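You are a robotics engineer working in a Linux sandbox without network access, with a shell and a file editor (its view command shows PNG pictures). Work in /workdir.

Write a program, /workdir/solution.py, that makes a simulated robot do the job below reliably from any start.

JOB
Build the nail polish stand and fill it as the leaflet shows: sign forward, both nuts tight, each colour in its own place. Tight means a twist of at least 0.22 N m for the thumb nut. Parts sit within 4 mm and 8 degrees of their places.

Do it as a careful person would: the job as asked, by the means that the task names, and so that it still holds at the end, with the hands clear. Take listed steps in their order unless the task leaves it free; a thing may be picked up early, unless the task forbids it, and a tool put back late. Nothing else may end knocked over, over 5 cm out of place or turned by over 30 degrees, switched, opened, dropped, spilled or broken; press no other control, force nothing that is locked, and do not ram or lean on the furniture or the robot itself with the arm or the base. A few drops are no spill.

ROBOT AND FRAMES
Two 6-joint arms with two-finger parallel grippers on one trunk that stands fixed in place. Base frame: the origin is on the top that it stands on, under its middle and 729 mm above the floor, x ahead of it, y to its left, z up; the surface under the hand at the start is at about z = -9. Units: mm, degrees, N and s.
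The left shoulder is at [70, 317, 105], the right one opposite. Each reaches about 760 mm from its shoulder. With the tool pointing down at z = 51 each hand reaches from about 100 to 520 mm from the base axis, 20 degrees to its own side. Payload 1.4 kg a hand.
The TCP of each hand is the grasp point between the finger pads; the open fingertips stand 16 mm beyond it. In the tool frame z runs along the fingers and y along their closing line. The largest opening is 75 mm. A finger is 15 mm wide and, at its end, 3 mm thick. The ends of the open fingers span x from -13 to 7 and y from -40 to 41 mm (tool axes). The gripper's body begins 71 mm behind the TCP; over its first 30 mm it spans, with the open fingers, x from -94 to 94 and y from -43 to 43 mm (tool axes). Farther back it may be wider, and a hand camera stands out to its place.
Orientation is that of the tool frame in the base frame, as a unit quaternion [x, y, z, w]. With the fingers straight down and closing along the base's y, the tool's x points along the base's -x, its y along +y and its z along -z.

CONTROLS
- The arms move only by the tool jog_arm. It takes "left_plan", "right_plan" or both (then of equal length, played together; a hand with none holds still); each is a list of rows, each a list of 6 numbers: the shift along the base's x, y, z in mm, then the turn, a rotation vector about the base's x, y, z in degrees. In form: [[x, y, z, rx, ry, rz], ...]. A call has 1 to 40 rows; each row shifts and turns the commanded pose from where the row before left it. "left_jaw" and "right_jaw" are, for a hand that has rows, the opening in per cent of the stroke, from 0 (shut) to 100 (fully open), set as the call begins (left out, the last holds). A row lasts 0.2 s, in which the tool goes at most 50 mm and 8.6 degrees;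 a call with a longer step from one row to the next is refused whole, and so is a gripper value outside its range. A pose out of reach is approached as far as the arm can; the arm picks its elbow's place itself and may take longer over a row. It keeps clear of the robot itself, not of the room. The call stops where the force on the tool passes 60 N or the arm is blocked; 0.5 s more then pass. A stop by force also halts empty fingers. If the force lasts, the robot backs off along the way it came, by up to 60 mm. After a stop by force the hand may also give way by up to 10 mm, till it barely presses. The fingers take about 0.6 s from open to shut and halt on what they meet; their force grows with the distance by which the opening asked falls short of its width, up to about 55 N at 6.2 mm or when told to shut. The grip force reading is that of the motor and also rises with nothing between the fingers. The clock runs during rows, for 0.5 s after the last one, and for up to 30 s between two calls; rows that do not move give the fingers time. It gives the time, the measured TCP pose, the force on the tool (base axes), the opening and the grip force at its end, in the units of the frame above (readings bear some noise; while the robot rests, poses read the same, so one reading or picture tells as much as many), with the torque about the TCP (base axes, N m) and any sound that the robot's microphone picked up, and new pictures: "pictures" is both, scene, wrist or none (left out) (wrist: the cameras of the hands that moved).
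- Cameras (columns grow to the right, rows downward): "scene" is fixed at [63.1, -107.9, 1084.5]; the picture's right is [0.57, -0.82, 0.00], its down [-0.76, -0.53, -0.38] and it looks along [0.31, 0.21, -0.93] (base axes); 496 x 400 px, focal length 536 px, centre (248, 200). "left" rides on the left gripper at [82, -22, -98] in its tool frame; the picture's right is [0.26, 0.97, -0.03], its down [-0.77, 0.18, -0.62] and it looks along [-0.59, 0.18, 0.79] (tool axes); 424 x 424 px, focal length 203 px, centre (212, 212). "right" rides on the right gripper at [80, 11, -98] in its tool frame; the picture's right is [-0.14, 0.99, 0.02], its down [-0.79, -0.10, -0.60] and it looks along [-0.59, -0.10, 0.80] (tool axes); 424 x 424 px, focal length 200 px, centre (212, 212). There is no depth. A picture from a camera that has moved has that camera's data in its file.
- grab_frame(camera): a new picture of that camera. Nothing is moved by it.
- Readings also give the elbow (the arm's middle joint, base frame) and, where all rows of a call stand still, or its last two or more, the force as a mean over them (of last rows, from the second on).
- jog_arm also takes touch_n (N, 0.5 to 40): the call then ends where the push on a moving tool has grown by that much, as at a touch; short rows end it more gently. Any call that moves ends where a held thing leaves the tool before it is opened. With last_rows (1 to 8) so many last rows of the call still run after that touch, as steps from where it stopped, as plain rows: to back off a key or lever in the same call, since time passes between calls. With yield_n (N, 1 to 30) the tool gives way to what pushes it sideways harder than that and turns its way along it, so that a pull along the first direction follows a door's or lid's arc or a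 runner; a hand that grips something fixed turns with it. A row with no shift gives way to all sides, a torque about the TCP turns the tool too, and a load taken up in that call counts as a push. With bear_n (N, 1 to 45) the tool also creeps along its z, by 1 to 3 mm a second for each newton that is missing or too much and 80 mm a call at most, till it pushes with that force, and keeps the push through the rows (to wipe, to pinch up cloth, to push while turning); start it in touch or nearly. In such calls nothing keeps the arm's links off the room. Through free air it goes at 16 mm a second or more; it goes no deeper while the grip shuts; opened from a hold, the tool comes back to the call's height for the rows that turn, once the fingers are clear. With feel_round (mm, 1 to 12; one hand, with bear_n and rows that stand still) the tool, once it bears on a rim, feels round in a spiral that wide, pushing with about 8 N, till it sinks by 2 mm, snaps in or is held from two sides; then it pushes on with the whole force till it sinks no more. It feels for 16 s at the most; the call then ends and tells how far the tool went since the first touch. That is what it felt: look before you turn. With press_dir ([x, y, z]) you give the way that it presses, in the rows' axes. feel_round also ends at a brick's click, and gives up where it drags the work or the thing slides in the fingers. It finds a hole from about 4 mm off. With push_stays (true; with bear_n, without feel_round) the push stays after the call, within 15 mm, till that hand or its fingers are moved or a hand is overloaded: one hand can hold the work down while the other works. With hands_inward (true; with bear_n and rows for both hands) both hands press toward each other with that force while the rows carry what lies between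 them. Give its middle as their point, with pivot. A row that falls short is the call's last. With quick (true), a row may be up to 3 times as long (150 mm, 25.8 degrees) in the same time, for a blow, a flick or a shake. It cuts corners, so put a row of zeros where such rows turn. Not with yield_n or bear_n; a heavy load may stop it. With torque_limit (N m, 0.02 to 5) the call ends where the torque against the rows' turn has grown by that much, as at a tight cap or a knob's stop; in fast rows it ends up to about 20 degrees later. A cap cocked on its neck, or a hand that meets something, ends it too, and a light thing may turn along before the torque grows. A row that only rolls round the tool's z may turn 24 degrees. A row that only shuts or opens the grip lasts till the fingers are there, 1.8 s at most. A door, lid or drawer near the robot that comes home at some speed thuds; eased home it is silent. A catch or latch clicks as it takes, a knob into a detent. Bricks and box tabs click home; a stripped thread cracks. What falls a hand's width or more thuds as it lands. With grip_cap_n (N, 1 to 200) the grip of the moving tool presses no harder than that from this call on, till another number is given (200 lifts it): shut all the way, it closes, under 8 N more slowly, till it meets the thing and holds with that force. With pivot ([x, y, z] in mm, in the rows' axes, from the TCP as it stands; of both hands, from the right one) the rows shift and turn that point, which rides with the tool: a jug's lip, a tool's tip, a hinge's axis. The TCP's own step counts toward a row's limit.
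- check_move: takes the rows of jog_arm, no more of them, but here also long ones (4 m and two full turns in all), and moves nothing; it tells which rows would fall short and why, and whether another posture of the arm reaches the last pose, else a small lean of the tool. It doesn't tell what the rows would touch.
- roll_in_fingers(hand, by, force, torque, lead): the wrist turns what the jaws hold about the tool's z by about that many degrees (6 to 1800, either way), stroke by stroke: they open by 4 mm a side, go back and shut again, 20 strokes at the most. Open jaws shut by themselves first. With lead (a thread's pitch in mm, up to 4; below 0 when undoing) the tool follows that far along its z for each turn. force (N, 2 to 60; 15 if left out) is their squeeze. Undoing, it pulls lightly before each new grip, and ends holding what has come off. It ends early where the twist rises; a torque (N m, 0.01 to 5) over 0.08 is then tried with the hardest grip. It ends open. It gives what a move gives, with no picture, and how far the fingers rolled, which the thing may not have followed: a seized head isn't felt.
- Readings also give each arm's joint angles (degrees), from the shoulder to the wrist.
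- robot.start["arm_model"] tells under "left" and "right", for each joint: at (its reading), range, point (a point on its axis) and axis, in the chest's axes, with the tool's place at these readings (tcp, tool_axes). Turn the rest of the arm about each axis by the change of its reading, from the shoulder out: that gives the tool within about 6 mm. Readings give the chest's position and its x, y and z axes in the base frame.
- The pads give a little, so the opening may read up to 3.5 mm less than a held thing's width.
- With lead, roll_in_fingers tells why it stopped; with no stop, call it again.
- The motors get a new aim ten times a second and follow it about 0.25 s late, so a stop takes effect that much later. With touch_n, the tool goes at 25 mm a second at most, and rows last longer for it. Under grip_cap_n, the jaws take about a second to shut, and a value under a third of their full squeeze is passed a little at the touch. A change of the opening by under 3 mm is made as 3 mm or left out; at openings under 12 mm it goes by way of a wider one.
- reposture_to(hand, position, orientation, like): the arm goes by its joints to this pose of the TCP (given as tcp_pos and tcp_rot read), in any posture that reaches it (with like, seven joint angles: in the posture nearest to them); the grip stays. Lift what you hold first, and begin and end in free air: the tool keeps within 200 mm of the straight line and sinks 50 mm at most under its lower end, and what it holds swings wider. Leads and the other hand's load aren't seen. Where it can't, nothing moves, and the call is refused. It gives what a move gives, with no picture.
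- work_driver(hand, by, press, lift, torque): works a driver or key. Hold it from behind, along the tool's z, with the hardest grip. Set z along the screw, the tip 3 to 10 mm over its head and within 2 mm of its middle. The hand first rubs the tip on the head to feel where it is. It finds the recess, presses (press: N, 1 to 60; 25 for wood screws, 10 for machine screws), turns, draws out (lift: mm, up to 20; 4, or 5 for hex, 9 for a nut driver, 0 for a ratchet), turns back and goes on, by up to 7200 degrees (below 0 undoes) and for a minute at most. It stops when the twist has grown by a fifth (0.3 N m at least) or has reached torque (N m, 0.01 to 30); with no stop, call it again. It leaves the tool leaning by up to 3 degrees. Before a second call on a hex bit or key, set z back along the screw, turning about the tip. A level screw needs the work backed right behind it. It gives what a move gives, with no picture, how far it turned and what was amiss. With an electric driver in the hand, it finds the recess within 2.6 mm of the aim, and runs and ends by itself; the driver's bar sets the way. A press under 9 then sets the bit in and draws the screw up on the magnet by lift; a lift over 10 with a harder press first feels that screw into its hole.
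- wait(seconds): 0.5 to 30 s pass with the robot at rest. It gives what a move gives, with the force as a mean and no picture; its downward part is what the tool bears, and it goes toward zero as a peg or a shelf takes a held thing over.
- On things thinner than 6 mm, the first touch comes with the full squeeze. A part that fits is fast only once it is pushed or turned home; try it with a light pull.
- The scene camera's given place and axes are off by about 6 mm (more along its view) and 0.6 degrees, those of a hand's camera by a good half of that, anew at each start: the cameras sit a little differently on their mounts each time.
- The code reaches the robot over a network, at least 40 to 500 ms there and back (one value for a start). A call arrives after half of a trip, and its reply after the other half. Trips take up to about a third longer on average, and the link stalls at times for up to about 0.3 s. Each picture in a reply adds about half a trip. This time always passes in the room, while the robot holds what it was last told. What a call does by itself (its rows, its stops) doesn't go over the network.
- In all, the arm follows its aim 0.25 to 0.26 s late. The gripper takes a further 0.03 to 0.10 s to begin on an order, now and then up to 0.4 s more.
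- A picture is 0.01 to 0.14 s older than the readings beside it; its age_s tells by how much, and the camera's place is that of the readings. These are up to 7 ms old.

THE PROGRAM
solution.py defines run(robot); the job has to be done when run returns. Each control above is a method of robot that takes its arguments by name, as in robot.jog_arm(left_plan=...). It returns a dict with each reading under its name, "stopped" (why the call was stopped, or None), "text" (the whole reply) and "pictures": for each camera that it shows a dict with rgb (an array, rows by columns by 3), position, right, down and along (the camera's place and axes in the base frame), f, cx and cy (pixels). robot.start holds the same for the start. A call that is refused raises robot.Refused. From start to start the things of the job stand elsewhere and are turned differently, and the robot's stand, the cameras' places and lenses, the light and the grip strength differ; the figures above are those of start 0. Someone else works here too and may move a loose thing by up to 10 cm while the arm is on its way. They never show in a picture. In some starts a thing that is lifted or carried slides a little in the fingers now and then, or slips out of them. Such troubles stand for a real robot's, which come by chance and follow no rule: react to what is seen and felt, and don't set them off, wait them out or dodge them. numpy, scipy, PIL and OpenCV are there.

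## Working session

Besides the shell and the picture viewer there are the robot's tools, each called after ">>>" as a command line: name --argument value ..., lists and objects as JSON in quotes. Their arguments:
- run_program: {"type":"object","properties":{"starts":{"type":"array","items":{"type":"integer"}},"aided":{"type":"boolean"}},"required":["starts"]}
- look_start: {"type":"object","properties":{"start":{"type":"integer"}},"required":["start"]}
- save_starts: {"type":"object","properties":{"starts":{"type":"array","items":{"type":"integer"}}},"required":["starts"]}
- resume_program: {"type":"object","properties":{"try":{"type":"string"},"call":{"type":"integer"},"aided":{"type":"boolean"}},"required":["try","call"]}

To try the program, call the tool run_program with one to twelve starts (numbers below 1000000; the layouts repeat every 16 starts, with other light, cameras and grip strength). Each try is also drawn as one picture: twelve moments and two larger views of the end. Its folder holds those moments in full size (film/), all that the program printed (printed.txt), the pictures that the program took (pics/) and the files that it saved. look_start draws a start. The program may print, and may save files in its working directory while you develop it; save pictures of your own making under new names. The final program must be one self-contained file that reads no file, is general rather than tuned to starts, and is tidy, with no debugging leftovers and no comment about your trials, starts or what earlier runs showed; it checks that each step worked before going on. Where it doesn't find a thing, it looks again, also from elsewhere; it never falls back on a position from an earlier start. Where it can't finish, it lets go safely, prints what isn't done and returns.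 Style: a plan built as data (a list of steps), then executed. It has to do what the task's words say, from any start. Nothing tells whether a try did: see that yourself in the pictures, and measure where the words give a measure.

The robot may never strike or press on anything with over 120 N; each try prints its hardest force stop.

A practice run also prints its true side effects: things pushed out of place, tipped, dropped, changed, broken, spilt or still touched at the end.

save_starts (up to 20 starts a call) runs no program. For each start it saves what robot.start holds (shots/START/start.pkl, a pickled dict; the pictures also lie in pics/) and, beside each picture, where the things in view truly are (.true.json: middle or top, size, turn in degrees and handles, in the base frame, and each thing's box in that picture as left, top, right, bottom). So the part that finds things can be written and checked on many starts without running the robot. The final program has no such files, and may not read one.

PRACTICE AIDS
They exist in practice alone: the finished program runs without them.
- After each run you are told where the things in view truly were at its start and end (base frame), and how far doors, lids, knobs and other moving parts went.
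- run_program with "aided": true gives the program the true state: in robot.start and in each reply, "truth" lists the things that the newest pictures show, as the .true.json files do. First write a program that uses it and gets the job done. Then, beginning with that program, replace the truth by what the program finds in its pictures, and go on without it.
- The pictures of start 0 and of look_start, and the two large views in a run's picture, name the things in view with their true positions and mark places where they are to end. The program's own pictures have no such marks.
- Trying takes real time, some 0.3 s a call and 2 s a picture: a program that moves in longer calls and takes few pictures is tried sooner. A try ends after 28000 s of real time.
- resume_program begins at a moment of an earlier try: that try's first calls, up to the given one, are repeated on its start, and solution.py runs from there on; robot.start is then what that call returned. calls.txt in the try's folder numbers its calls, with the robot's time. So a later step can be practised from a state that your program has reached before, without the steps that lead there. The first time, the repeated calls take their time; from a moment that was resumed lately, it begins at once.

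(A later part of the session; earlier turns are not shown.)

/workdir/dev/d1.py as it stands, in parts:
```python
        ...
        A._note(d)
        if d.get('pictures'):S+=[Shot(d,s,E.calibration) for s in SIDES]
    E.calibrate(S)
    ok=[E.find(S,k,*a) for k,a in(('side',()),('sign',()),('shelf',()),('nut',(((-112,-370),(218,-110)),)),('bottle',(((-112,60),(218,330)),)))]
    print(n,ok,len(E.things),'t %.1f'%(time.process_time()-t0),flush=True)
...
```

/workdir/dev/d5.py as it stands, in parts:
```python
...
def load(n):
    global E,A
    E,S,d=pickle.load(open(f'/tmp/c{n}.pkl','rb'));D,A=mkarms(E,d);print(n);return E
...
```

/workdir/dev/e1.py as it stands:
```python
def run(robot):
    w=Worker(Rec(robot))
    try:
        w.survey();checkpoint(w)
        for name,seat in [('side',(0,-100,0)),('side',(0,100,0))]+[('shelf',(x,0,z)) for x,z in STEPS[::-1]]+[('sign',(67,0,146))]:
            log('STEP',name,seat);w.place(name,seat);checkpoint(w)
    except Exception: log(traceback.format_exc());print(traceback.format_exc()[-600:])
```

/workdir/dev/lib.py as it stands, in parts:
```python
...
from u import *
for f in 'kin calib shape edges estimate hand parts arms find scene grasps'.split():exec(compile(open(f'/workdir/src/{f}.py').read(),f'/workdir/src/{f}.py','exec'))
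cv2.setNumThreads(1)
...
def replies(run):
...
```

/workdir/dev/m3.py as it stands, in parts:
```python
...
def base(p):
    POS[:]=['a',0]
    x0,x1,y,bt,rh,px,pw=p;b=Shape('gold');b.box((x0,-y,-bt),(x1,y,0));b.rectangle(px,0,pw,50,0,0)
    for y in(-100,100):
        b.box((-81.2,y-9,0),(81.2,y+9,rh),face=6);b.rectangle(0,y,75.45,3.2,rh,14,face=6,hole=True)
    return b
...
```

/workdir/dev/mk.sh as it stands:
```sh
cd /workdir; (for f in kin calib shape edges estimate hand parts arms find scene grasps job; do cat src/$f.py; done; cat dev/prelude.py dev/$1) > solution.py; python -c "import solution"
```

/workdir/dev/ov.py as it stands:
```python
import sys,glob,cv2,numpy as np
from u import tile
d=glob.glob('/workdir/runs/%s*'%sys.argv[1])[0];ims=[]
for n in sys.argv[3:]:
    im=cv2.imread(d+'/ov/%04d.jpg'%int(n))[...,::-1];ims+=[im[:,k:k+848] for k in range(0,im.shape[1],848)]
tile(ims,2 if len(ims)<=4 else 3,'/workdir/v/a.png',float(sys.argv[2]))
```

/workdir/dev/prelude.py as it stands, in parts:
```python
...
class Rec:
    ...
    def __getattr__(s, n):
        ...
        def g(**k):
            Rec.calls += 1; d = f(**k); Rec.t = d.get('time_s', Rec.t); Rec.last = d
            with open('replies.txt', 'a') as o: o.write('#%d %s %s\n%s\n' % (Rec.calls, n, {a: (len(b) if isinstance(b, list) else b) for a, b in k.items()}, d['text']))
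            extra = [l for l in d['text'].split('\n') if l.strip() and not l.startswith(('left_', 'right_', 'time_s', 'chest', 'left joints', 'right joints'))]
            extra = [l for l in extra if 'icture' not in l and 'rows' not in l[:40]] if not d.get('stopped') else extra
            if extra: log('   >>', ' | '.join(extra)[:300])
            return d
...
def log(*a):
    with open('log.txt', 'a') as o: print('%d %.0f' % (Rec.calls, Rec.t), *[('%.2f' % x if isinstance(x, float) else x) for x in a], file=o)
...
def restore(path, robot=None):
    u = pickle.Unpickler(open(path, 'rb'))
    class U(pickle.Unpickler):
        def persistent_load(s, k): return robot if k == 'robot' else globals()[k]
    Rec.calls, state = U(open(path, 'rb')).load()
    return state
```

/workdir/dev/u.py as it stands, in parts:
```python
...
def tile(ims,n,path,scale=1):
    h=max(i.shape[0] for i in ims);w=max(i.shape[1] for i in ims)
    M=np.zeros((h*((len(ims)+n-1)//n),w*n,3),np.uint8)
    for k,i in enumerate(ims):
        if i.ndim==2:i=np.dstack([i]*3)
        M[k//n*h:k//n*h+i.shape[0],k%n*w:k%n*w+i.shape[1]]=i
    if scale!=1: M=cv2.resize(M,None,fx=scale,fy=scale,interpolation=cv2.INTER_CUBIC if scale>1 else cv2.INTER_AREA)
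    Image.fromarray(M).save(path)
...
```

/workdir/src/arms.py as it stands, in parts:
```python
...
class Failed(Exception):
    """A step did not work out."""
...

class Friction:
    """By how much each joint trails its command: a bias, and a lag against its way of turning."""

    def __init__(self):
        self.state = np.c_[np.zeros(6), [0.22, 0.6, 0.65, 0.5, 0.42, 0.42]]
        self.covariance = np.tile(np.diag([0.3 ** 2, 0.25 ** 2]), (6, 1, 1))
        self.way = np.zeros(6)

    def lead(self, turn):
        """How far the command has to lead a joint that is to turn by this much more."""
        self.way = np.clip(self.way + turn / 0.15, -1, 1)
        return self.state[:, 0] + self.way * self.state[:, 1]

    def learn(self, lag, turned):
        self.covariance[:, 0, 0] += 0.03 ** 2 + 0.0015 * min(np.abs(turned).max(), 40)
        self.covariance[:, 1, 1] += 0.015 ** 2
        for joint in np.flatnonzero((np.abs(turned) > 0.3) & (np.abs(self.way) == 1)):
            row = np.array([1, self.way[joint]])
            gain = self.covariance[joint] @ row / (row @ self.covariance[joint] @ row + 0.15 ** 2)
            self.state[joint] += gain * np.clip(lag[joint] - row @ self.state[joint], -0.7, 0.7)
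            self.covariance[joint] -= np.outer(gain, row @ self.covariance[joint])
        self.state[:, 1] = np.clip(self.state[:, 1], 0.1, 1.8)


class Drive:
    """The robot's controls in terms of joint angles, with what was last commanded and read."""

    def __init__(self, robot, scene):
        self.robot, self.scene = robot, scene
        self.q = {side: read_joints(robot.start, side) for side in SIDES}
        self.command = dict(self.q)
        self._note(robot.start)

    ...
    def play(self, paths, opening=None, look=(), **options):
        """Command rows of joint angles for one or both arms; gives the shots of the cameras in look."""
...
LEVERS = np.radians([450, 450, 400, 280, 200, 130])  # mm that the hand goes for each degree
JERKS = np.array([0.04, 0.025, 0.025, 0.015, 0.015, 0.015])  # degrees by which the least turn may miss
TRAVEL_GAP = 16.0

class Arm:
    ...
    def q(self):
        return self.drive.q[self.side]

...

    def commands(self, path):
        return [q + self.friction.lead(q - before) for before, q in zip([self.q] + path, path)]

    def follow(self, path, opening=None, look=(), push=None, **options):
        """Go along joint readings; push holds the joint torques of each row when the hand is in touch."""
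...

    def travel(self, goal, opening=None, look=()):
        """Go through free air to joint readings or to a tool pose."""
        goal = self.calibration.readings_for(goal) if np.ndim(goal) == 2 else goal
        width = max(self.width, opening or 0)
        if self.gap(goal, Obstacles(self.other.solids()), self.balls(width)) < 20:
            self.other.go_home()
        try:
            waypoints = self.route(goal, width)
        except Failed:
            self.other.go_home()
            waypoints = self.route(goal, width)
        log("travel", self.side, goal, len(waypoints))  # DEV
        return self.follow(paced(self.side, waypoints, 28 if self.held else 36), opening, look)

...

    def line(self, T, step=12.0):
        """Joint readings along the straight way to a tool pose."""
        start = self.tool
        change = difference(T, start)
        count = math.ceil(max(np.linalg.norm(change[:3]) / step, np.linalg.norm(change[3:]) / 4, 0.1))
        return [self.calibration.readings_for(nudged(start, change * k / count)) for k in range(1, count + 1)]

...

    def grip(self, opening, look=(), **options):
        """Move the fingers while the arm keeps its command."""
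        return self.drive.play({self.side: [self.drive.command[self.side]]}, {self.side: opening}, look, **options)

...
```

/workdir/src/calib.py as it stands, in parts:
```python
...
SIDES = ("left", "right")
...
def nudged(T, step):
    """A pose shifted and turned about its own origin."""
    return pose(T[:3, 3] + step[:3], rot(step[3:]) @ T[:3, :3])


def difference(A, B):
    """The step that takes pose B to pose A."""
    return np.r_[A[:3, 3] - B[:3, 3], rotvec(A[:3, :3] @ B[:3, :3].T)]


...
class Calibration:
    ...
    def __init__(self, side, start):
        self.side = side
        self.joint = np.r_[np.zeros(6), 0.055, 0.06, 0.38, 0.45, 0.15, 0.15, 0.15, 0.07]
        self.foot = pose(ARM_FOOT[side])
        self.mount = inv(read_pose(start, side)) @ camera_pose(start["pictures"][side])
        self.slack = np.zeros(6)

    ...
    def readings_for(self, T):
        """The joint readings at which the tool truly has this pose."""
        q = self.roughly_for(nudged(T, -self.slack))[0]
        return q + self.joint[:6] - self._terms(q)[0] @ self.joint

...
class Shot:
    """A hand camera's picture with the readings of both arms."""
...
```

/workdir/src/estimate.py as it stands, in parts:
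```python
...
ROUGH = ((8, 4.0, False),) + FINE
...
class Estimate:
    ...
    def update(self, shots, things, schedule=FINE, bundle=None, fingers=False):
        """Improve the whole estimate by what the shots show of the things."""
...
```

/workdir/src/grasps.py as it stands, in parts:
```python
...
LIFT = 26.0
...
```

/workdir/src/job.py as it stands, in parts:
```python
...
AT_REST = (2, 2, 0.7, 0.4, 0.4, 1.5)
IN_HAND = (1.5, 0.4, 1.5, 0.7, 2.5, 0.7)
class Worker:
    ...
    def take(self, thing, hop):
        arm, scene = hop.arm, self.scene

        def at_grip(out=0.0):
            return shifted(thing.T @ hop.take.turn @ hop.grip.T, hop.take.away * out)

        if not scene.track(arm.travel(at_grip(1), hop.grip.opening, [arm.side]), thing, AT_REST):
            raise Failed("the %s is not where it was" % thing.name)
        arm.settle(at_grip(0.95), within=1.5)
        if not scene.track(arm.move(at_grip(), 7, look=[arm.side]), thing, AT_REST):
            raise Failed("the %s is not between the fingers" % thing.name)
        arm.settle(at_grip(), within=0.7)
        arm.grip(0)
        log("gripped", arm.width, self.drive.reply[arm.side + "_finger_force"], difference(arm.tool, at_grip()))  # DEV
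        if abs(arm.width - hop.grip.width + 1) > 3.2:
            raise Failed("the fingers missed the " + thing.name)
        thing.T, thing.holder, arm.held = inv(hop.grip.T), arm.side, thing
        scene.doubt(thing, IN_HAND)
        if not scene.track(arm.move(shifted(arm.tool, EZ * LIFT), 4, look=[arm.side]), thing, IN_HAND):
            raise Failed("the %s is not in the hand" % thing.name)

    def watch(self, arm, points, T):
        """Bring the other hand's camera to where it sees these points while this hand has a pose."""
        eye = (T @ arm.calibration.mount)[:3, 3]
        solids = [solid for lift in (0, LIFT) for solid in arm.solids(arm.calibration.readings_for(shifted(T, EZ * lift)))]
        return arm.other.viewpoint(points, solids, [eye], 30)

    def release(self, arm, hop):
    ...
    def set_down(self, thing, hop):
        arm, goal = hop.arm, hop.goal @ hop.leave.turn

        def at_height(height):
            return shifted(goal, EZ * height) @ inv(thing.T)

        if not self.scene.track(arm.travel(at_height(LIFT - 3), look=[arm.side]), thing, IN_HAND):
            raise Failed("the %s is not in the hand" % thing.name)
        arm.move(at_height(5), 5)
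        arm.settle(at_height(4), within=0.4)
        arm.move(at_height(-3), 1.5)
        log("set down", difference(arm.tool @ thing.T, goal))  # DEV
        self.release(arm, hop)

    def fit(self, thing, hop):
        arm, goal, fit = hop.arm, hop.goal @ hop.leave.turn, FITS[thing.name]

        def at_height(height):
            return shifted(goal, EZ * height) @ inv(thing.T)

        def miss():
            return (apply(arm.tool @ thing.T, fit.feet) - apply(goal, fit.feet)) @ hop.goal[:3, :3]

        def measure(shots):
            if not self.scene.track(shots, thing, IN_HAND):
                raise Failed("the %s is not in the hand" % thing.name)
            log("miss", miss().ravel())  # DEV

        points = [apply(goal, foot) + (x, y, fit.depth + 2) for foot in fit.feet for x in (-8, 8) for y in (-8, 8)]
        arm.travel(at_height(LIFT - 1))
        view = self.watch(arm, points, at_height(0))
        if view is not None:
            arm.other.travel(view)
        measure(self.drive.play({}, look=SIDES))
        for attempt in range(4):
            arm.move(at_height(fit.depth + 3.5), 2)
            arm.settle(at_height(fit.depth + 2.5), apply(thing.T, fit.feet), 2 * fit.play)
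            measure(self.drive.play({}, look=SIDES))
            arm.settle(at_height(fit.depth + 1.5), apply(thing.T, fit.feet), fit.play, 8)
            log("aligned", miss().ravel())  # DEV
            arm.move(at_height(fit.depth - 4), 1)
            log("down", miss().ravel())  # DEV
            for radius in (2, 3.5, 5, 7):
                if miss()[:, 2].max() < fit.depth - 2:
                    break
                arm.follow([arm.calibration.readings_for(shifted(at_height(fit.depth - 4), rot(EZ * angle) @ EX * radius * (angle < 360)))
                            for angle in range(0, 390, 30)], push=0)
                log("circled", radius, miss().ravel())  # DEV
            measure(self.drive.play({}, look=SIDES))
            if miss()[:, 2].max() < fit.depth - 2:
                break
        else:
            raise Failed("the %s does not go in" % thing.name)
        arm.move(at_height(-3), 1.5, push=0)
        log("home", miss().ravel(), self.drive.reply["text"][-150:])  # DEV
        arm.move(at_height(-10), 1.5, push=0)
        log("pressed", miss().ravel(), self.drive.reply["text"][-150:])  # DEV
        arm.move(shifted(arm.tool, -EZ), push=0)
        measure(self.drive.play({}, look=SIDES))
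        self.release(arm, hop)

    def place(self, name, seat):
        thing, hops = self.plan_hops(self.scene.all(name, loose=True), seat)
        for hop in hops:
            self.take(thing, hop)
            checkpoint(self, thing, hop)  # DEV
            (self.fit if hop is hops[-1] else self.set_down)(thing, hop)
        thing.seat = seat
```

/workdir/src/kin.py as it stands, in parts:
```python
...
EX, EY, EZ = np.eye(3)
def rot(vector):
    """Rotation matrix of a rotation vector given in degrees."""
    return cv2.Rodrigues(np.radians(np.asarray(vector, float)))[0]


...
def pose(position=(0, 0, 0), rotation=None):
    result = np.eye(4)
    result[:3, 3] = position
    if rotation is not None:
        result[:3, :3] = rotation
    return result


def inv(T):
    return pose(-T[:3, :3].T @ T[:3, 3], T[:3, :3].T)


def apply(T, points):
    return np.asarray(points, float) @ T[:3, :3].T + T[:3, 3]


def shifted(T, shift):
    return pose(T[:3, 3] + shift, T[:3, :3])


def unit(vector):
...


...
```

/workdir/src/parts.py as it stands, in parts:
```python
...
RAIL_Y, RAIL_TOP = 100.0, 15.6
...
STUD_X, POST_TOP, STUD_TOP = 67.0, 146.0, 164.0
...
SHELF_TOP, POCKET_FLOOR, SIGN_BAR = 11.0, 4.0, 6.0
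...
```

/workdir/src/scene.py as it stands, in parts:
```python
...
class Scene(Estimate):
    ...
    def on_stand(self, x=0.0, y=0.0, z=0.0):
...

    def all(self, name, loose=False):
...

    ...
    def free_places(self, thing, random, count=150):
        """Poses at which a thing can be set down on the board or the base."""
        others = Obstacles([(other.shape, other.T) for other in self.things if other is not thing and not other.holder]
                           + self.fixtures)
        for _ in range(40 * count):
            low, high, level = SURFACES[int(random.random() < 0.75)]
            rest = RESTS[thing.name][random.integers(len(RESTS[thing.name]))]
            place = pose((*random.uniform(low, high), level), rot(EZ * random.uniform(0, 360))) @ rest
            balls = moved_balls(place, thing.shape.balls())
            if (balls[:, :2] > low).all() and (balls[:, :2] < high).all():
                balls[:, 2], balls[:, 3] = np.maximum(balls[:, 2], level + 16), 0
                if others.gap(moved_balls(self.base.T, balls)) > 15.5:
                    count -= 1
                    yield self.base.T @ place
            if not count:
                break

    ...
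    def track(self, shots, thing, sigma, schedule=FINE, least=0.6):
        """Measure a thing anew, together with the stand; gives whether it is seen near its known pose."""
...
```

```bash
cd /workdir && python - <<'E'
p=open('src/arms.py').read()
a=p.index("class Friction");b=p.index("class Drive")
p=p[:a]+'''class Friction:
    """By how much each joint trails its command: a bias, a lag against its way of turning and a sag with reach."""

    def __init__(self):
        self.state = np.c_[np.zeros(6), [0.28, 0.48, 0.5, 0.4, 0.48, 0.46], [0, -0.4, -0.1, 0, 0, 0]]
        self.covariance = np.tile(np.diag([0.15 ** 2, 0.12 ** 2, 0.2 ** 2]), (6, 1, 1))
        self.way = np.zeros(6)

    def _terms(self, q):
        return np.c_[np.ones(6), self.way, np.full(6, (q[1] - 5) / 30)]

    def lead(self, q, turn):
        """How far the command has to lead the joints after they turn by this much more."""
        self.way = np.clip(self.way + turn / 0.15, -1, 1)
        return (self.state * self._terms(q)).sum(1)

    def learn(self, q, lag, turned):
        self.covariance[:, 0, 0] += 0.02 ** 2 + 0.0008 * min(turned.max(), 40)
        self.covariance[:, 1, 1] += 0.01 ** 2
        for joint in np.flatnonzero((turned > 0.3) & (np.abs(self.way) == 1)):
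            row = self._terms(q)[joint]
            gain = self.covariance[joint] @ row / (row @ self.covariance[joint] @ row + 0.2 ** 2)
            self.state[joint] += gain * np.clip(lag[joint] - row @ self.state[joint], -1, 1)
            self.covariance[joint] -= np.outer(gain, row @ self.covariance[joint])


'''+p[b:]
p=p.replace("JERKS = np.array([0.04, 0.025, 0.025, 0.015, 0.015, 0.015])  # degrees by which the least turn may miss\n","")
a=p.index("    def commands(");b=p.index("    def travel(")
p=p[:a]+'''    def follow(self, path, opening=None, look=(), touching=False, **options):
        """Go along joint readings."""
        passed = [self.q] + path
        commands = [q + self.friction.lead(q, q - before) for before, q in zip(passed, path)]
        shots = self.drive.play({self.side: commands}, None if opening is None else {self.side: opening}, look, **options)
        if not touching:
            self.friction.learn(self.q, commands[-1] - self.q, np.ptp(passed, axis=0))
        return shots

'''+p[b:]
a=p.index("    def line(");b=p.index("    def grip(")
p=p[:a]+'''    def line(self, start, end, step):
        """Joint readings along the straight way between two tool poses."""
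        change = difference(end, start)
        count = math.ceil(max(np.linalg.norm(change[:3]) / step, np.linalg.norm(change[3:]) / 4, 0.1))
        return [self.calibration.readings_for(nudged(start, change * k / count)) for k in range(1, count + 1)]

    def move(self, T, step=12.0, **options):
        return self.follow(self.line(self.tool, T, step), **options)

    def dip(self, start, end, **options):
        """Go back to one pose and from there to another, so that every joint's friction is known."""
        top, rest = self.calibration.readings_for(start), self.line(start, end, 2.5)
        return self.follow([top, top + 0.4 * np.sign(top - rest[-1]), top] + rest, **options)

    def settle(self, T, away, within=1.3):
        """Come to a tool pose from a little way off, till the TCP is within so many mm of it."""
        for _ in range(5):
            log("  settle", difference(self.tool, T))  # DEV
            if np.linalg.norm(difference(self.tool, T)[:3] * (1, 1, 0.6)) < within:
                break
            self.dip(shifted(T, 4 * unit(away)), T)

'''+p[b:]
open('src/arms.py','w').write(p)

p=open('src/job.py').read()
a=p.index("Fit = ");b=p.index("AT_REST")
p=p[:a]+'''# The points that enter a seat first, how deep they go, and the part's pose against its seat as they enter.
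Fit = collections.namedtuple("Fit", "feet depth entering")
FITS = {"side": Fit(((-73, 0, 0),), RAIL_TOP, pose((5, 0, 3.8), rot(-3 * EY))),
        "shelf": Fit(((0, -RAIL_Y, 0), (0, RAIL_Y, 0)), 13.2, pose()),
        "sign": Fit(((0, -RAIL_Y, 0), (0, RAIL_Y, 0)), STUD_TOP - POST_TOP, pose()),
        "nut": Fit(((0, 0, 0),), STUD_TOP - POST_TOP - SIGN_BAR, pose()),
        "bottle": Fit(((0, 0, 0),), SHELF_TOP - POCKET_FLOOR, pose())}
'''+p[b:]
p=p.replace('''        arm.settle(at_grip(0.95), within=1.5)
        if not scene.track(arm.move(at_grip(), 7, look=[arm.side]), thing, AT_REST):
            raise Failed("the %s is not between the fingers" % thing.name)
        arm.settle(at_grip(), within=0.7)
''','''        arm.settle(at_grip(0.9), hop.take.away, 2.5)
        if not scene.track(arm.move(shifted(at_grip(), 3 * unit(hop.take.away)), 6, look=[arm.side]), thing, AT_REST):
            raise Failed("the %s is not between the fingers" % thing.name)
        arm.settle(at_grip(), hop.take.away)
''')
p=p.replace('''        arm.settle(at_height(4), within=0.4)
        arm.move(at_height(-3), 1.5)
''','''        arm.dip(at_height(6), at_height(-3), touching=True)
''')
a=p.index("    def fit(");b=p.index("    def place(")
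p=p[:a]+'''    def fit(self, thing, hop):
        arm, fit = hop.arm, FITS[thing.name]
        goal, entering = hop.goal @ hop.leave.turn, shifted(hop.goal @ fit.entering @ hop.leave.turn, EZ * fit.depth)

        def tool_for(T, height):
            return shifted(T, EZ * height) @ inv(thing.T)

        def miss(T):
            return apply(arm.tool @ thing.T, fit.feet) - apply(T, fit.feet)

        def measure():
            if not self.scene.track(self.drive.play({}, look=SIDES), thing, IN_HAND):
                raise Failed("the %s is not in the hand" % thing.name)

        points = [apply(goal, foot) + (x, y, fit.depth + 2) for foot in fit.feet for x in (-8, 8) for y in (-8, 8)]
        arm.travel(tool_for(goal, LIFT))
        view = self.watch(arm, points, tool_for(goal, 0))
        if view is not None:
            arm.other.travel(view)
        measure()
        for _ in range(2):
            arm.dip(tool_for(entering, 7), tool_for(entering, 3))
        measure()
        aim, press = np.zeros(6), 4.0
        for attempt in range(30):
            arm.dip(*(tool_for(nudged(entering, aim), height) for height in (4.5, -press)), touching=True)
            log("peck", (miss(entering) @ hop.goal[:3, :3]).ravel(), aim, press)  # DEV
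            if attempt % 6 == 5 or miss(entering)[:, 2].max() < -2:
                measure()
                log("seen", (miss(entering) @ hop.goal[:3, :3]).ravel())  # DEV
                if miss(entering)[:, 2].max() < -1.7:
                    break
            off, gain = miss(entering).mean(0), max(0.3, 1 / (attempt + 1.6))
            aim -= gain * np.r_[off[:2], 0, difference(arm.tool @ thing.T, entering)[3:] * (0.3, 0.3, 1)]
            press = min(press + (off[2] > 0.6), 8)
        inside = nudged(shifted(goal, -goal[:3, :3] @ fit.entering[:3, 3] * (1, 1, 0)), aim)
        ways = [tool_for(nudged(entering, aim), -press), pose(inside[:3, 3] + EZ * (entering[2, 3] - inside[2, 3] - press), nudged(entering, aim)[:3, :3]) @ inv(thing.T), tool_for(inside, fit.depth - 7), tool_for(nudged(goal, aim), -4)]
        arm.follow([q for a, b in zip(ways, ways[1:]) for q in arm.line(a, b, 1.5)], touching=True)
        log("home", difference(arm.tool @ thing.T, goal))  # DEV
        measure()
        log("seen", difference(arm.tool @ thing.T, goal))  # DEV
        if difference(arm.tool @ thing.T, goal)[2] > 3:
            raise Failed("the %s does not go in" % thing.name)
        self.release(arm, hop)

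'''+p[b:]
p=p.replace("(self.fit if hop is hops[-1] else self.set_down)","(self.fit if hop is hops[-1] or name == \"side\" else self.set_down)")
open('src/job.py','w').write(p)
p=open('src/scene.py').read()
p=p.replace('''on the board or the base."""
''','''on the board or the base; a side needs a slot."""
        if thing.name == "side":
            taken = [other.seat for other in self.all("side")]
            yield from (self.on_stand(0, y, 0) for y in (-RAIL_Y, RAIL_Y) if (0, y, 0) not in taken)
            return
''')
open('src/scene.py','w').write(p)
E
sed -i "s/\[('side',(0,-100,0)),('side',(0,100,0))\]/[('side',(0,100,0)),('side',(0,-100,0))]/" dev/e1.py; sh dev/mk.sh e1.py
cat > dev/lg.sh <<'E'
# lg.sh RUNGLOB grep-args
d=$(ls -d /workdir/runs/$1* | head -1); shift
if [ $# -eq 0 ]; then grep -v -e found -e travel $d/log.txt; else grep "$@" $d/log.txt; fi | sed 's/np.float64//g; s/array//g; s/  */ /g; s/\[ /[/g; s/ \]/]/g' | cut -c1-230
E
```

```text
(no output)
```

>>> run_program --starts '[101]' --aided true

```text
start 101: the program ran to its end; ended at 70 s after 17 calls; force stops 0; side effects: none; picture: runs/015_start101/film.png
truly, at the start (base frame, mm): stepped side middle [440.0, 62.0, 87.0], turned -12.0 degrees; stepped side middle [520.0, 51.0, 87.0], turned -12.0 degrees; polish shelf middle [229.0, -306.0, 21.0], turned 83.0 degrees; polish shelf middle [304.0, -344.0, 21.0], turned 70.0 degrees; polish shelf middle [375.0, -345.0, 21.0], turned 72.0 degrees; header sign middle [453.0, -346.0, 36.0], turned 70.0 degrees; display polish bottle middle [528.0, 168.0, 40.0], turned -57.0 degrees; display polish bottle middle [309.0, 432.0, 40.0], turned -167.0 degrees; display polish bottle middle [349.0, 300.0, 40.0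], turned 128.0 degrees; display polish bottle middle [512.0, 208.0, 40.0], turned 175.0 degrees; display polish bottle middle [469.0, 182.0, 40.0], turned -152.0 degrees; display polish bottle middle [289.0, 321.0, 40.0], turned 119.0 degrees; display polish bottle middle [453.0, 396.0, 40.0], turned 30.0 degrees; display polish bottle middle [444.0, 282.0, 40.0], turned -119.0 degrees; display polish bottle middle [527.0, 295.0, 40.0], turned 13.0 degrees; display polish bottle middle [417.0, 324.0, 40.0], turned -42.0 degrees
truly, at the end (base frame, mm): stepped side middle [440.0, 62.0, 87.0], turned -12.0 degrees; stepped side middle [520.0, 51.0, 87.0], turned -12.0 degrees; polish shelf middle [229.0, -306.0, 21.0], turned 83.0 degrees; polish shelf middle [304.0, -344.0, 21.0], turned 70.0 degrees; polish shelf middle [375.0, -345.0, 21.0], turned 72.0 degrees; header sign middle [453.0, -346.0, 36.0], turned 70.0 degrees; display polish bottle middle [528.0, 168.0, 40.0], turned -57.0 degrees; display polish bottle middle [309.0, 432.0, 40.0], turned -167.0 degrees; display polish bottle middle [349.0, 300.0, 40.0], turned 128.0 degrees; display polish bottle middle [512.0, 208.0, 40.0], turned 175.0 degrees; display polish bottle middle [469.0, 182.0, 40.0], turned -152.0 degrees; display polish bottle middle [289.0, 321.0, 40.0], turned 119.0 degrees; display polish bottle middle [453.0, 396.0, 40.0], turned 30.0 degrees; display polish bottle middle [444.0, 282.0, 40.0], turned -119.0 degrees; display polish bottle middle [527.0, 295.0, 40.0], turned 13.0 degrees; display polish bottle middle [417.0, 324.0, 40.0], turned -42.0 degrees
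Traceback (most recent call last):
  File "solution.py", line 1810, in run
    log('STEP',name,seat);w.place(name,seat);checkpoint(w)
                          ~~~~~~~^^^^^^^^^^^
  File "solution.py", line 1753, in place
    self.take(thing, hop)
    ~~~~~~~~~^^^^^^^^^^^^
  File "solution.py", line 1666, in take
    raise Failed("the %s is not between the fingers" % thing.name)
<run_path>.Failed: the side is not between the fingers
```

```bash
cd /workdir; sh dev/lg.sh 015 -v -e found -e travel -e settle
```

```text
13 45 CHECKPOINT cpu 15
13 45 STEP side (0, 100, 0)
13 45 hops [('right', (3.2), ([22., 0., 50.]), ([0.64, 0. , -0.77]), ([0., -100., 0.])), ('left', (2.7), ([22., 0., 50.]), ([0.64, 0. , -0.77]), ([0., 100., 0.]))]
14 64 track side [-0.83 -0.09 0.56 0.15 0.29 0.23] ['si192/215', 'ba103/104']
17 70 LOST side [-1.3 0.78 -0.16 -0.16 0.31 1.25] [79.46 210.43]
17 70 Traceback (most recent call last):
 File "solution.py", line 1810, in run
 log('STEP',name,seat);w.place(name,seat);checkpoint(w)
 ~~~~~~~^^^^^^^^^^^
 File "solution.py", line 1753, in place
 self.take(thing, hop)
 ~~~~~~~~~^^^^^^^^^^^^
 File "solution.py", line 1666, in take
 raise Failed("the %s is not between the fingers" % thing.name)
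<run_path>.Failed: the side is not between the fingers
```

```bash
cd /workdir; sh dev/lg.sh 015 settle; cd dev; python ov.py 015 0.75 14 17
```

```text
14 64 settle [0.88 0.83 11.9 0.54 -1.33 0.17]
15 65 settle [-1.74 -0.55 -3.3 -0.28 0.44 -0.41]
16 67 settle [-0.23 0.43 0.08 -0.14 -0.02 -0.07]
```

View /workdir/v/a.png

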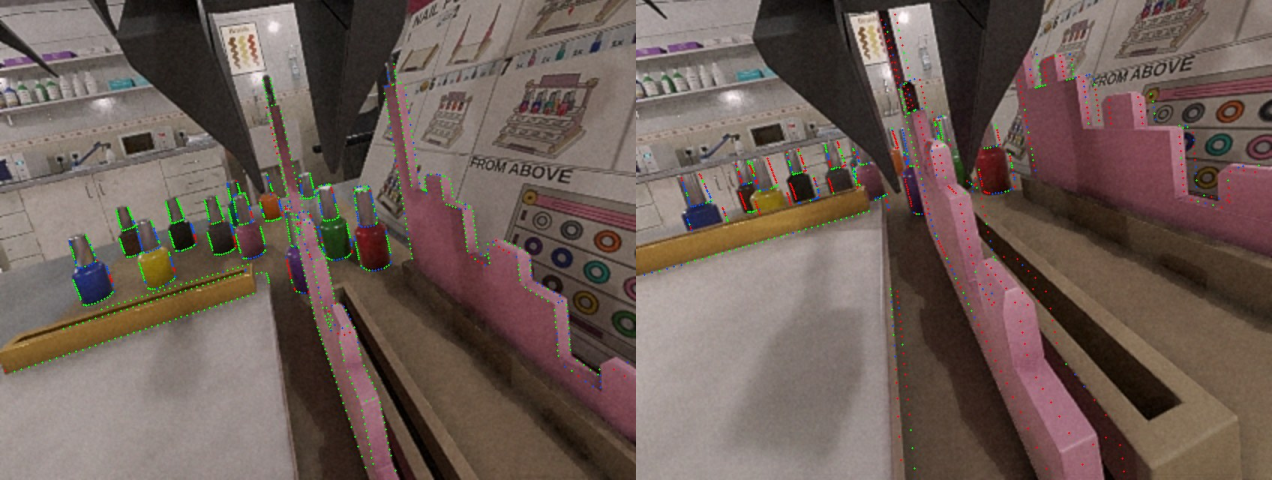

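```bash
cd /workdir; ls runs/015_start101/pics | tail -6; cat runs/015_start101/pics/$(ls runs/015_start101/pics | grep json | tail -1) | head -c 600; ls runs/011_start101/pics | grep png | tail -32 | tr '\n' ' '; ls runs/011_start101/ov
```

```text
019_right.json
019_right.png
021_right.json
021_right.png
025_right.json
025_right.png
{"position": [405.0, -43.2, 81.7], "right": [-0.8739, 0.4162, 0.251], "down": [0.2957, 0.0455, 0.9542], "along": [0.3857, 0.9081, -0.1629], "f": 194.7, "cx": 212.0, "cy": 212.0, "age_s": 0.048}019_left.png 019_right.png 021_right.png 023_right.png 025_right.png 030_left.png 030_right.png 033_left.png 033_right.png 050_left.png 050_right.png 056_left.png 056_right.png 074_left.png 074_right.png 077_left.png 077_right.png 094_left.png 094_right.png 101_left.png 101_right.png 109_left.png 109_right.png 114_left.png 114_right.png 117_right.png 118_right.png 121_right.png 128_right.png 131_right.png 142_right.png 145_left.png 0014.jpg
0015.jpg
0017.jpg
0020.jpg
0022.jpg
0036.jpg
0041.jpg
0055.jpg
0058.jpg
0072.jpg
0079.jpg
0086.jpg
0090.jpg
0093.jpg
0094.jpg
0096.jpg
0103.jpg
0105.jpg
0115.jpg
0117.jpg
```

```bash
cd /workdir; python - <<'E'
p=open('dev/prelude.py').read()
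p=p.replace("            extra = [l for l in d['text']","""            if d.get('pictures'):
                os.makedirs('rp', exist_ok=True); pickle.dump(d, open('rp/%d.pkl' % Rec.calls, 'wb'))
            extra = [l for l in d['text']""",1)
open('dev/prelude.py','w').write(p)
p=open('dev/lib.py').read()
p=p.replace("scene grasps'","scene grasps job'")
p+='''_s=open('/workdir/dev/prelude.py').read()
exec(_s[:_s.index('def log(')]+_s[_s.index('class _P'):])
def rdir(r):return glob.glob(f'/workdir/runs/{r}*')[0]
def ck(r,n):return restore(f'{rdir(r)}/ck/{n}.pkl')
def rp(r,n):return pickle.load(open(f'{rdir(r)}/rp/{n}.pkl','rb'))
'''
open('dev/lib.py','w').write(p)
E
cd dev; cat > q3.py <<'E'
from lib import *
def pic(run,name):
    p=json.load(open(f'{rdir(run)}/pics/{name}.json'));p['rgb']=np.array(Image.open(f'{rdir(run)}/pics/{name}.png'))[...,:3];return p
for run,L in(('015',((14,'021'),(17,'025'))),('011',((14,'021'),(15,'023'),(17,'025'),(20,'030'),(22,'033'),(36,'050'),(41,'056'),(58,'077'),(79,'101'),(86,'109'),(93,'117'),(94,'118'),(96,'121'),(103,'128'),(105,'131'),(115,'142')))):
    R=replies(run)
    for n,name in L:
        w,=ck(run,13);E=w.scene;d=R[n];d['pictures']={'right':pic(run,name+'_right')}
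        c=E.calibration['right'];c.slack=np.zeros(6);E.covariance=np.diag(np.full(len(E.covariance),1e-6));E.covariance[32:38,32:38]=np.eye(6)*.3**2
        j0=c.joint.copy();v=Shot(d,'right',E.calibration);sd=sorted(E.all('side'),key=lambda t:t.T[0,3])
        if n>17 or (run,n)==('011',17):E.things.remove(sd[0])
        if n>96:E.things.remove(sd[1])
        s=E.update([v],E.things,ROUGH);print(run,n,(c.joint-j0)[:6],np.sqrt(np.diag(E.covariance))[32:38],v.q['right'].round(),c._terms(v.q['right'])[0][:,6:10].sum(1)[1:5],sum(s.values()).round())
print(j0)
E
python q3.py | sed 's/  */ /g'
```

```text
015 14 [-0.01 -0.03 0.3 -0.44 0.02 0.15] [0.02 0.09 0.17 0.13 0.04 0.03] [ 39. 40. -35. -40. 26. 31.] [11.22 5.91 1.12 -0.24] [748. 834.]
015 17 [-0.18 -0.12 0.09 0.15 -0.26 -0.44] [0.02 0.07 0.14 0.14 0.06 0.03] [ 39. 41. -21. -53. 26. 30.] [11.34 5.99 1.1 -0.24] [359. 592.]
011 14 [ 0.09 -0.06 0.24 -0.29 -0.19 0.13] [0.02 0.08 0.17 0.13 0.05 0.03] [ 39. 41. -35. -39. 26. 31.] [11.28 5.9 1.1 -0.24] [706. 823.]
011 15 [ 0.01 0.03 -0.12 -0.21 -0.12 0.15] [0.01 0.06 0.11 0.11 0.04 0.02] [ 39. 41. -20. -55. 26. 30.] [11.36 5.97 1.09 -0.25] [458. 565.]
011 17 [ 0.13 0.09 0.16 -0.22 -0.27 -0.02] [0.02 0.09 0.17 0.16 0.05 0.03] [ 39. 41. -24. -49. 27. 30.] [11.34 5.97 1.08 -0.25] [397. 459.]
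011 20 [-0.04 0.44 -0.32 0.07 -0.15 -0.13] [0.04 0.05 0.1 0.09 0.08 0.05] [ 56. 18. 4. -38. -33. -64.] [8.08 5.54 0.67 0.35] [539. 648.]
011 22 [-0.09 0.49 -0.34 0.1 -0.1 -0.17] [0.04 0.05 0.09 0.09 0.07 0.05] [ 57. 18. 5. -40. -35. -64.] [8.05 5.54 0.68 0.36] [537. 647.]
011 36 [-0.15 0.4 -0.37 0.13 0. -0.06] [0.04 0.05 0.1 0.1 0.07 0.05] [ 57. 18. 6. -41. -35. -64.] [8.06 5.56 0.71 0.36] [501. 645.]
011 41 [-0.05 0.45 -0.38 0.13 -0.09 -0.14] [0.04 0.05 0.09 0.09 0.07 0.05] [ 57. 18. 6. -40. -35. -64.] [8.02 5.54 0.69 0.37] [513. 634.]
011 58 [-0.09 0.4 -0.41 0.16 -0.1 -0.15] [0.04 0.05 0.09 0.09 0.07 0.05] [ 57. 18. 6. -40. -35. -64.] [8.06 5.54 0.68 0.36] [514. 648.]
011 79 [-0.11 0.38 -0.35 0.13 -0.05 -0.17] [0.04 0.05 0.09 0.09 0.07 0.05] [ 57. 17. 6. -41. -35. -63.] [8.02 5.55 0.7 0.37] [505. 635.]
011 86 [ 0.11 0.45 -0.37 0.09 -0.13 -0.16] [0.04 0.04 0.09 0.09 0.07 0.05] [ 57. 18. 8. -42. -35. -64.] [8.03 5.53 0.69 0.37] [492. 607.]
011 93 [ 0.24 0.34 -0.18 0.04 -0.1 -0.19] [0.05 0.07 0.12 0.1 0.08 0.05] [ 57. 17. -4. -30. -35. -63.] [7.93 5.59 0.71 0.37] [549. 641.]
011 94 [ 0.06 -0.04 0.15 -0.09 -0.14 0.14] [0.02 0.12 0.21 0.15 0.06 0.03] [ 31. 53. -53. -40. 36. 34.] [12.39 5.87 1.19 -0.3 ] [472. 592.]
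011 96 [-0.16 0.12 0.02 -0.28 0.03 0.14] [0.02 0.09 0.16 0.14 0.04 0.03] [ 31. 52. -33. -57. 37. 34.] [12.51 6.03 1.15 -0.31] [314. 376.]
011 103 [-0.06 -0.02 0.01 0.04 -0.48 -0.02] [0.05 0.12 0.21 0.15 0.08 0.07] [ 31. 50. -36. -53. 37. 34.] [12.35 6.05 1.17 -0.31] [305. 379.]
011 105 [ 0.01 0.28 -0.09 -0.27 -0.41 0.14] [0.04 0.09 0.13 0.12 0.09 0.04] [ 62. 22. 6. -74. -19. -20.] [9.16 6.15 1.35 0.15] [357. 461.]
011 115 [ 0. 0.44 -0.13 -0.32 -0.36 0.04] [0.03 0.04 0.1 0.11 0.07 0.04] [ 66. 12. 16. -74. -20. -23.] [7.85 6.14 1.34 0.16] [474. 588.]
[-0.02 0.1 -0.38 -1.11 -1.91 0.04 0.05 0.07 0.5 0.47 0.15 0.14 0.15 0.09]
```

```bash
cd /workdir && wc -l src/*.py dev/*.py && ls runs
```

```text
   263 src/arms.py
   241 src/calib.py
   105 src/edges.py
   153 src/estimate.py
   108 src/find.py
   137 src/grasps.py
   141 src/hand.py
   171 src/job.py
   103 src/kin.py
    84 src/parts.py
   134 src/scene.py
   116 src/shape.py
    30 dev/cal0.py
    11 dev/d1.py
    34 dev/d2.py
    20 dev/d3.py
     5 dev/d4.py
    30 dev/d5.py
     6 dev/d6.py
     7 dev/e1.py
     9 dev/e2.py
    40 dev/ex1.py
    32 dev/ex2.py
    16 dev/ex3.py
    16 dev/ex4.py
    14 dev/ex5.py
    21 dev/ex6.py
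    23 dev/ex_base.py
    33 dev/fitk.py
    10 dev/g1.py
    11 dev/g2.py
    39 dev/g3.py
    46 dev/geo.py
    52 dev/geo2.py
     8 dev/geo3.py
    37 dev/lib.py
    10 dev/m1.py
     4 dev/m2.py
    36 dev/m3.py
     8 dev/m4.py
    12 dev/m5.py
     7 dev/m6.py
    13 dev/m7.py
     4 dev/m8.py
    21 dev/m9.py
     6 dev/ov.py
    50 dev/prelude.py
    24 dev/pshapes.py
     6 dev/q1.py
    13 dev/q2.py
    13 dev/q3.py
    82 dev/sfm.py
    47 dev/u.py
  2662 total
002_start1
004_start0
005_start0
005_start2
005_start5
006_start0
007_start0
008_start5
009_start100
009_start101
009_start102
009_start103
009_start104
009_start105
009_start106
009_start107
009_start108
009_start109
009_start110
009_start111
010_start96
010_start97
010_start98
010_start99
011_start101
012_start101
013_start101
014_start101
015_start101
```

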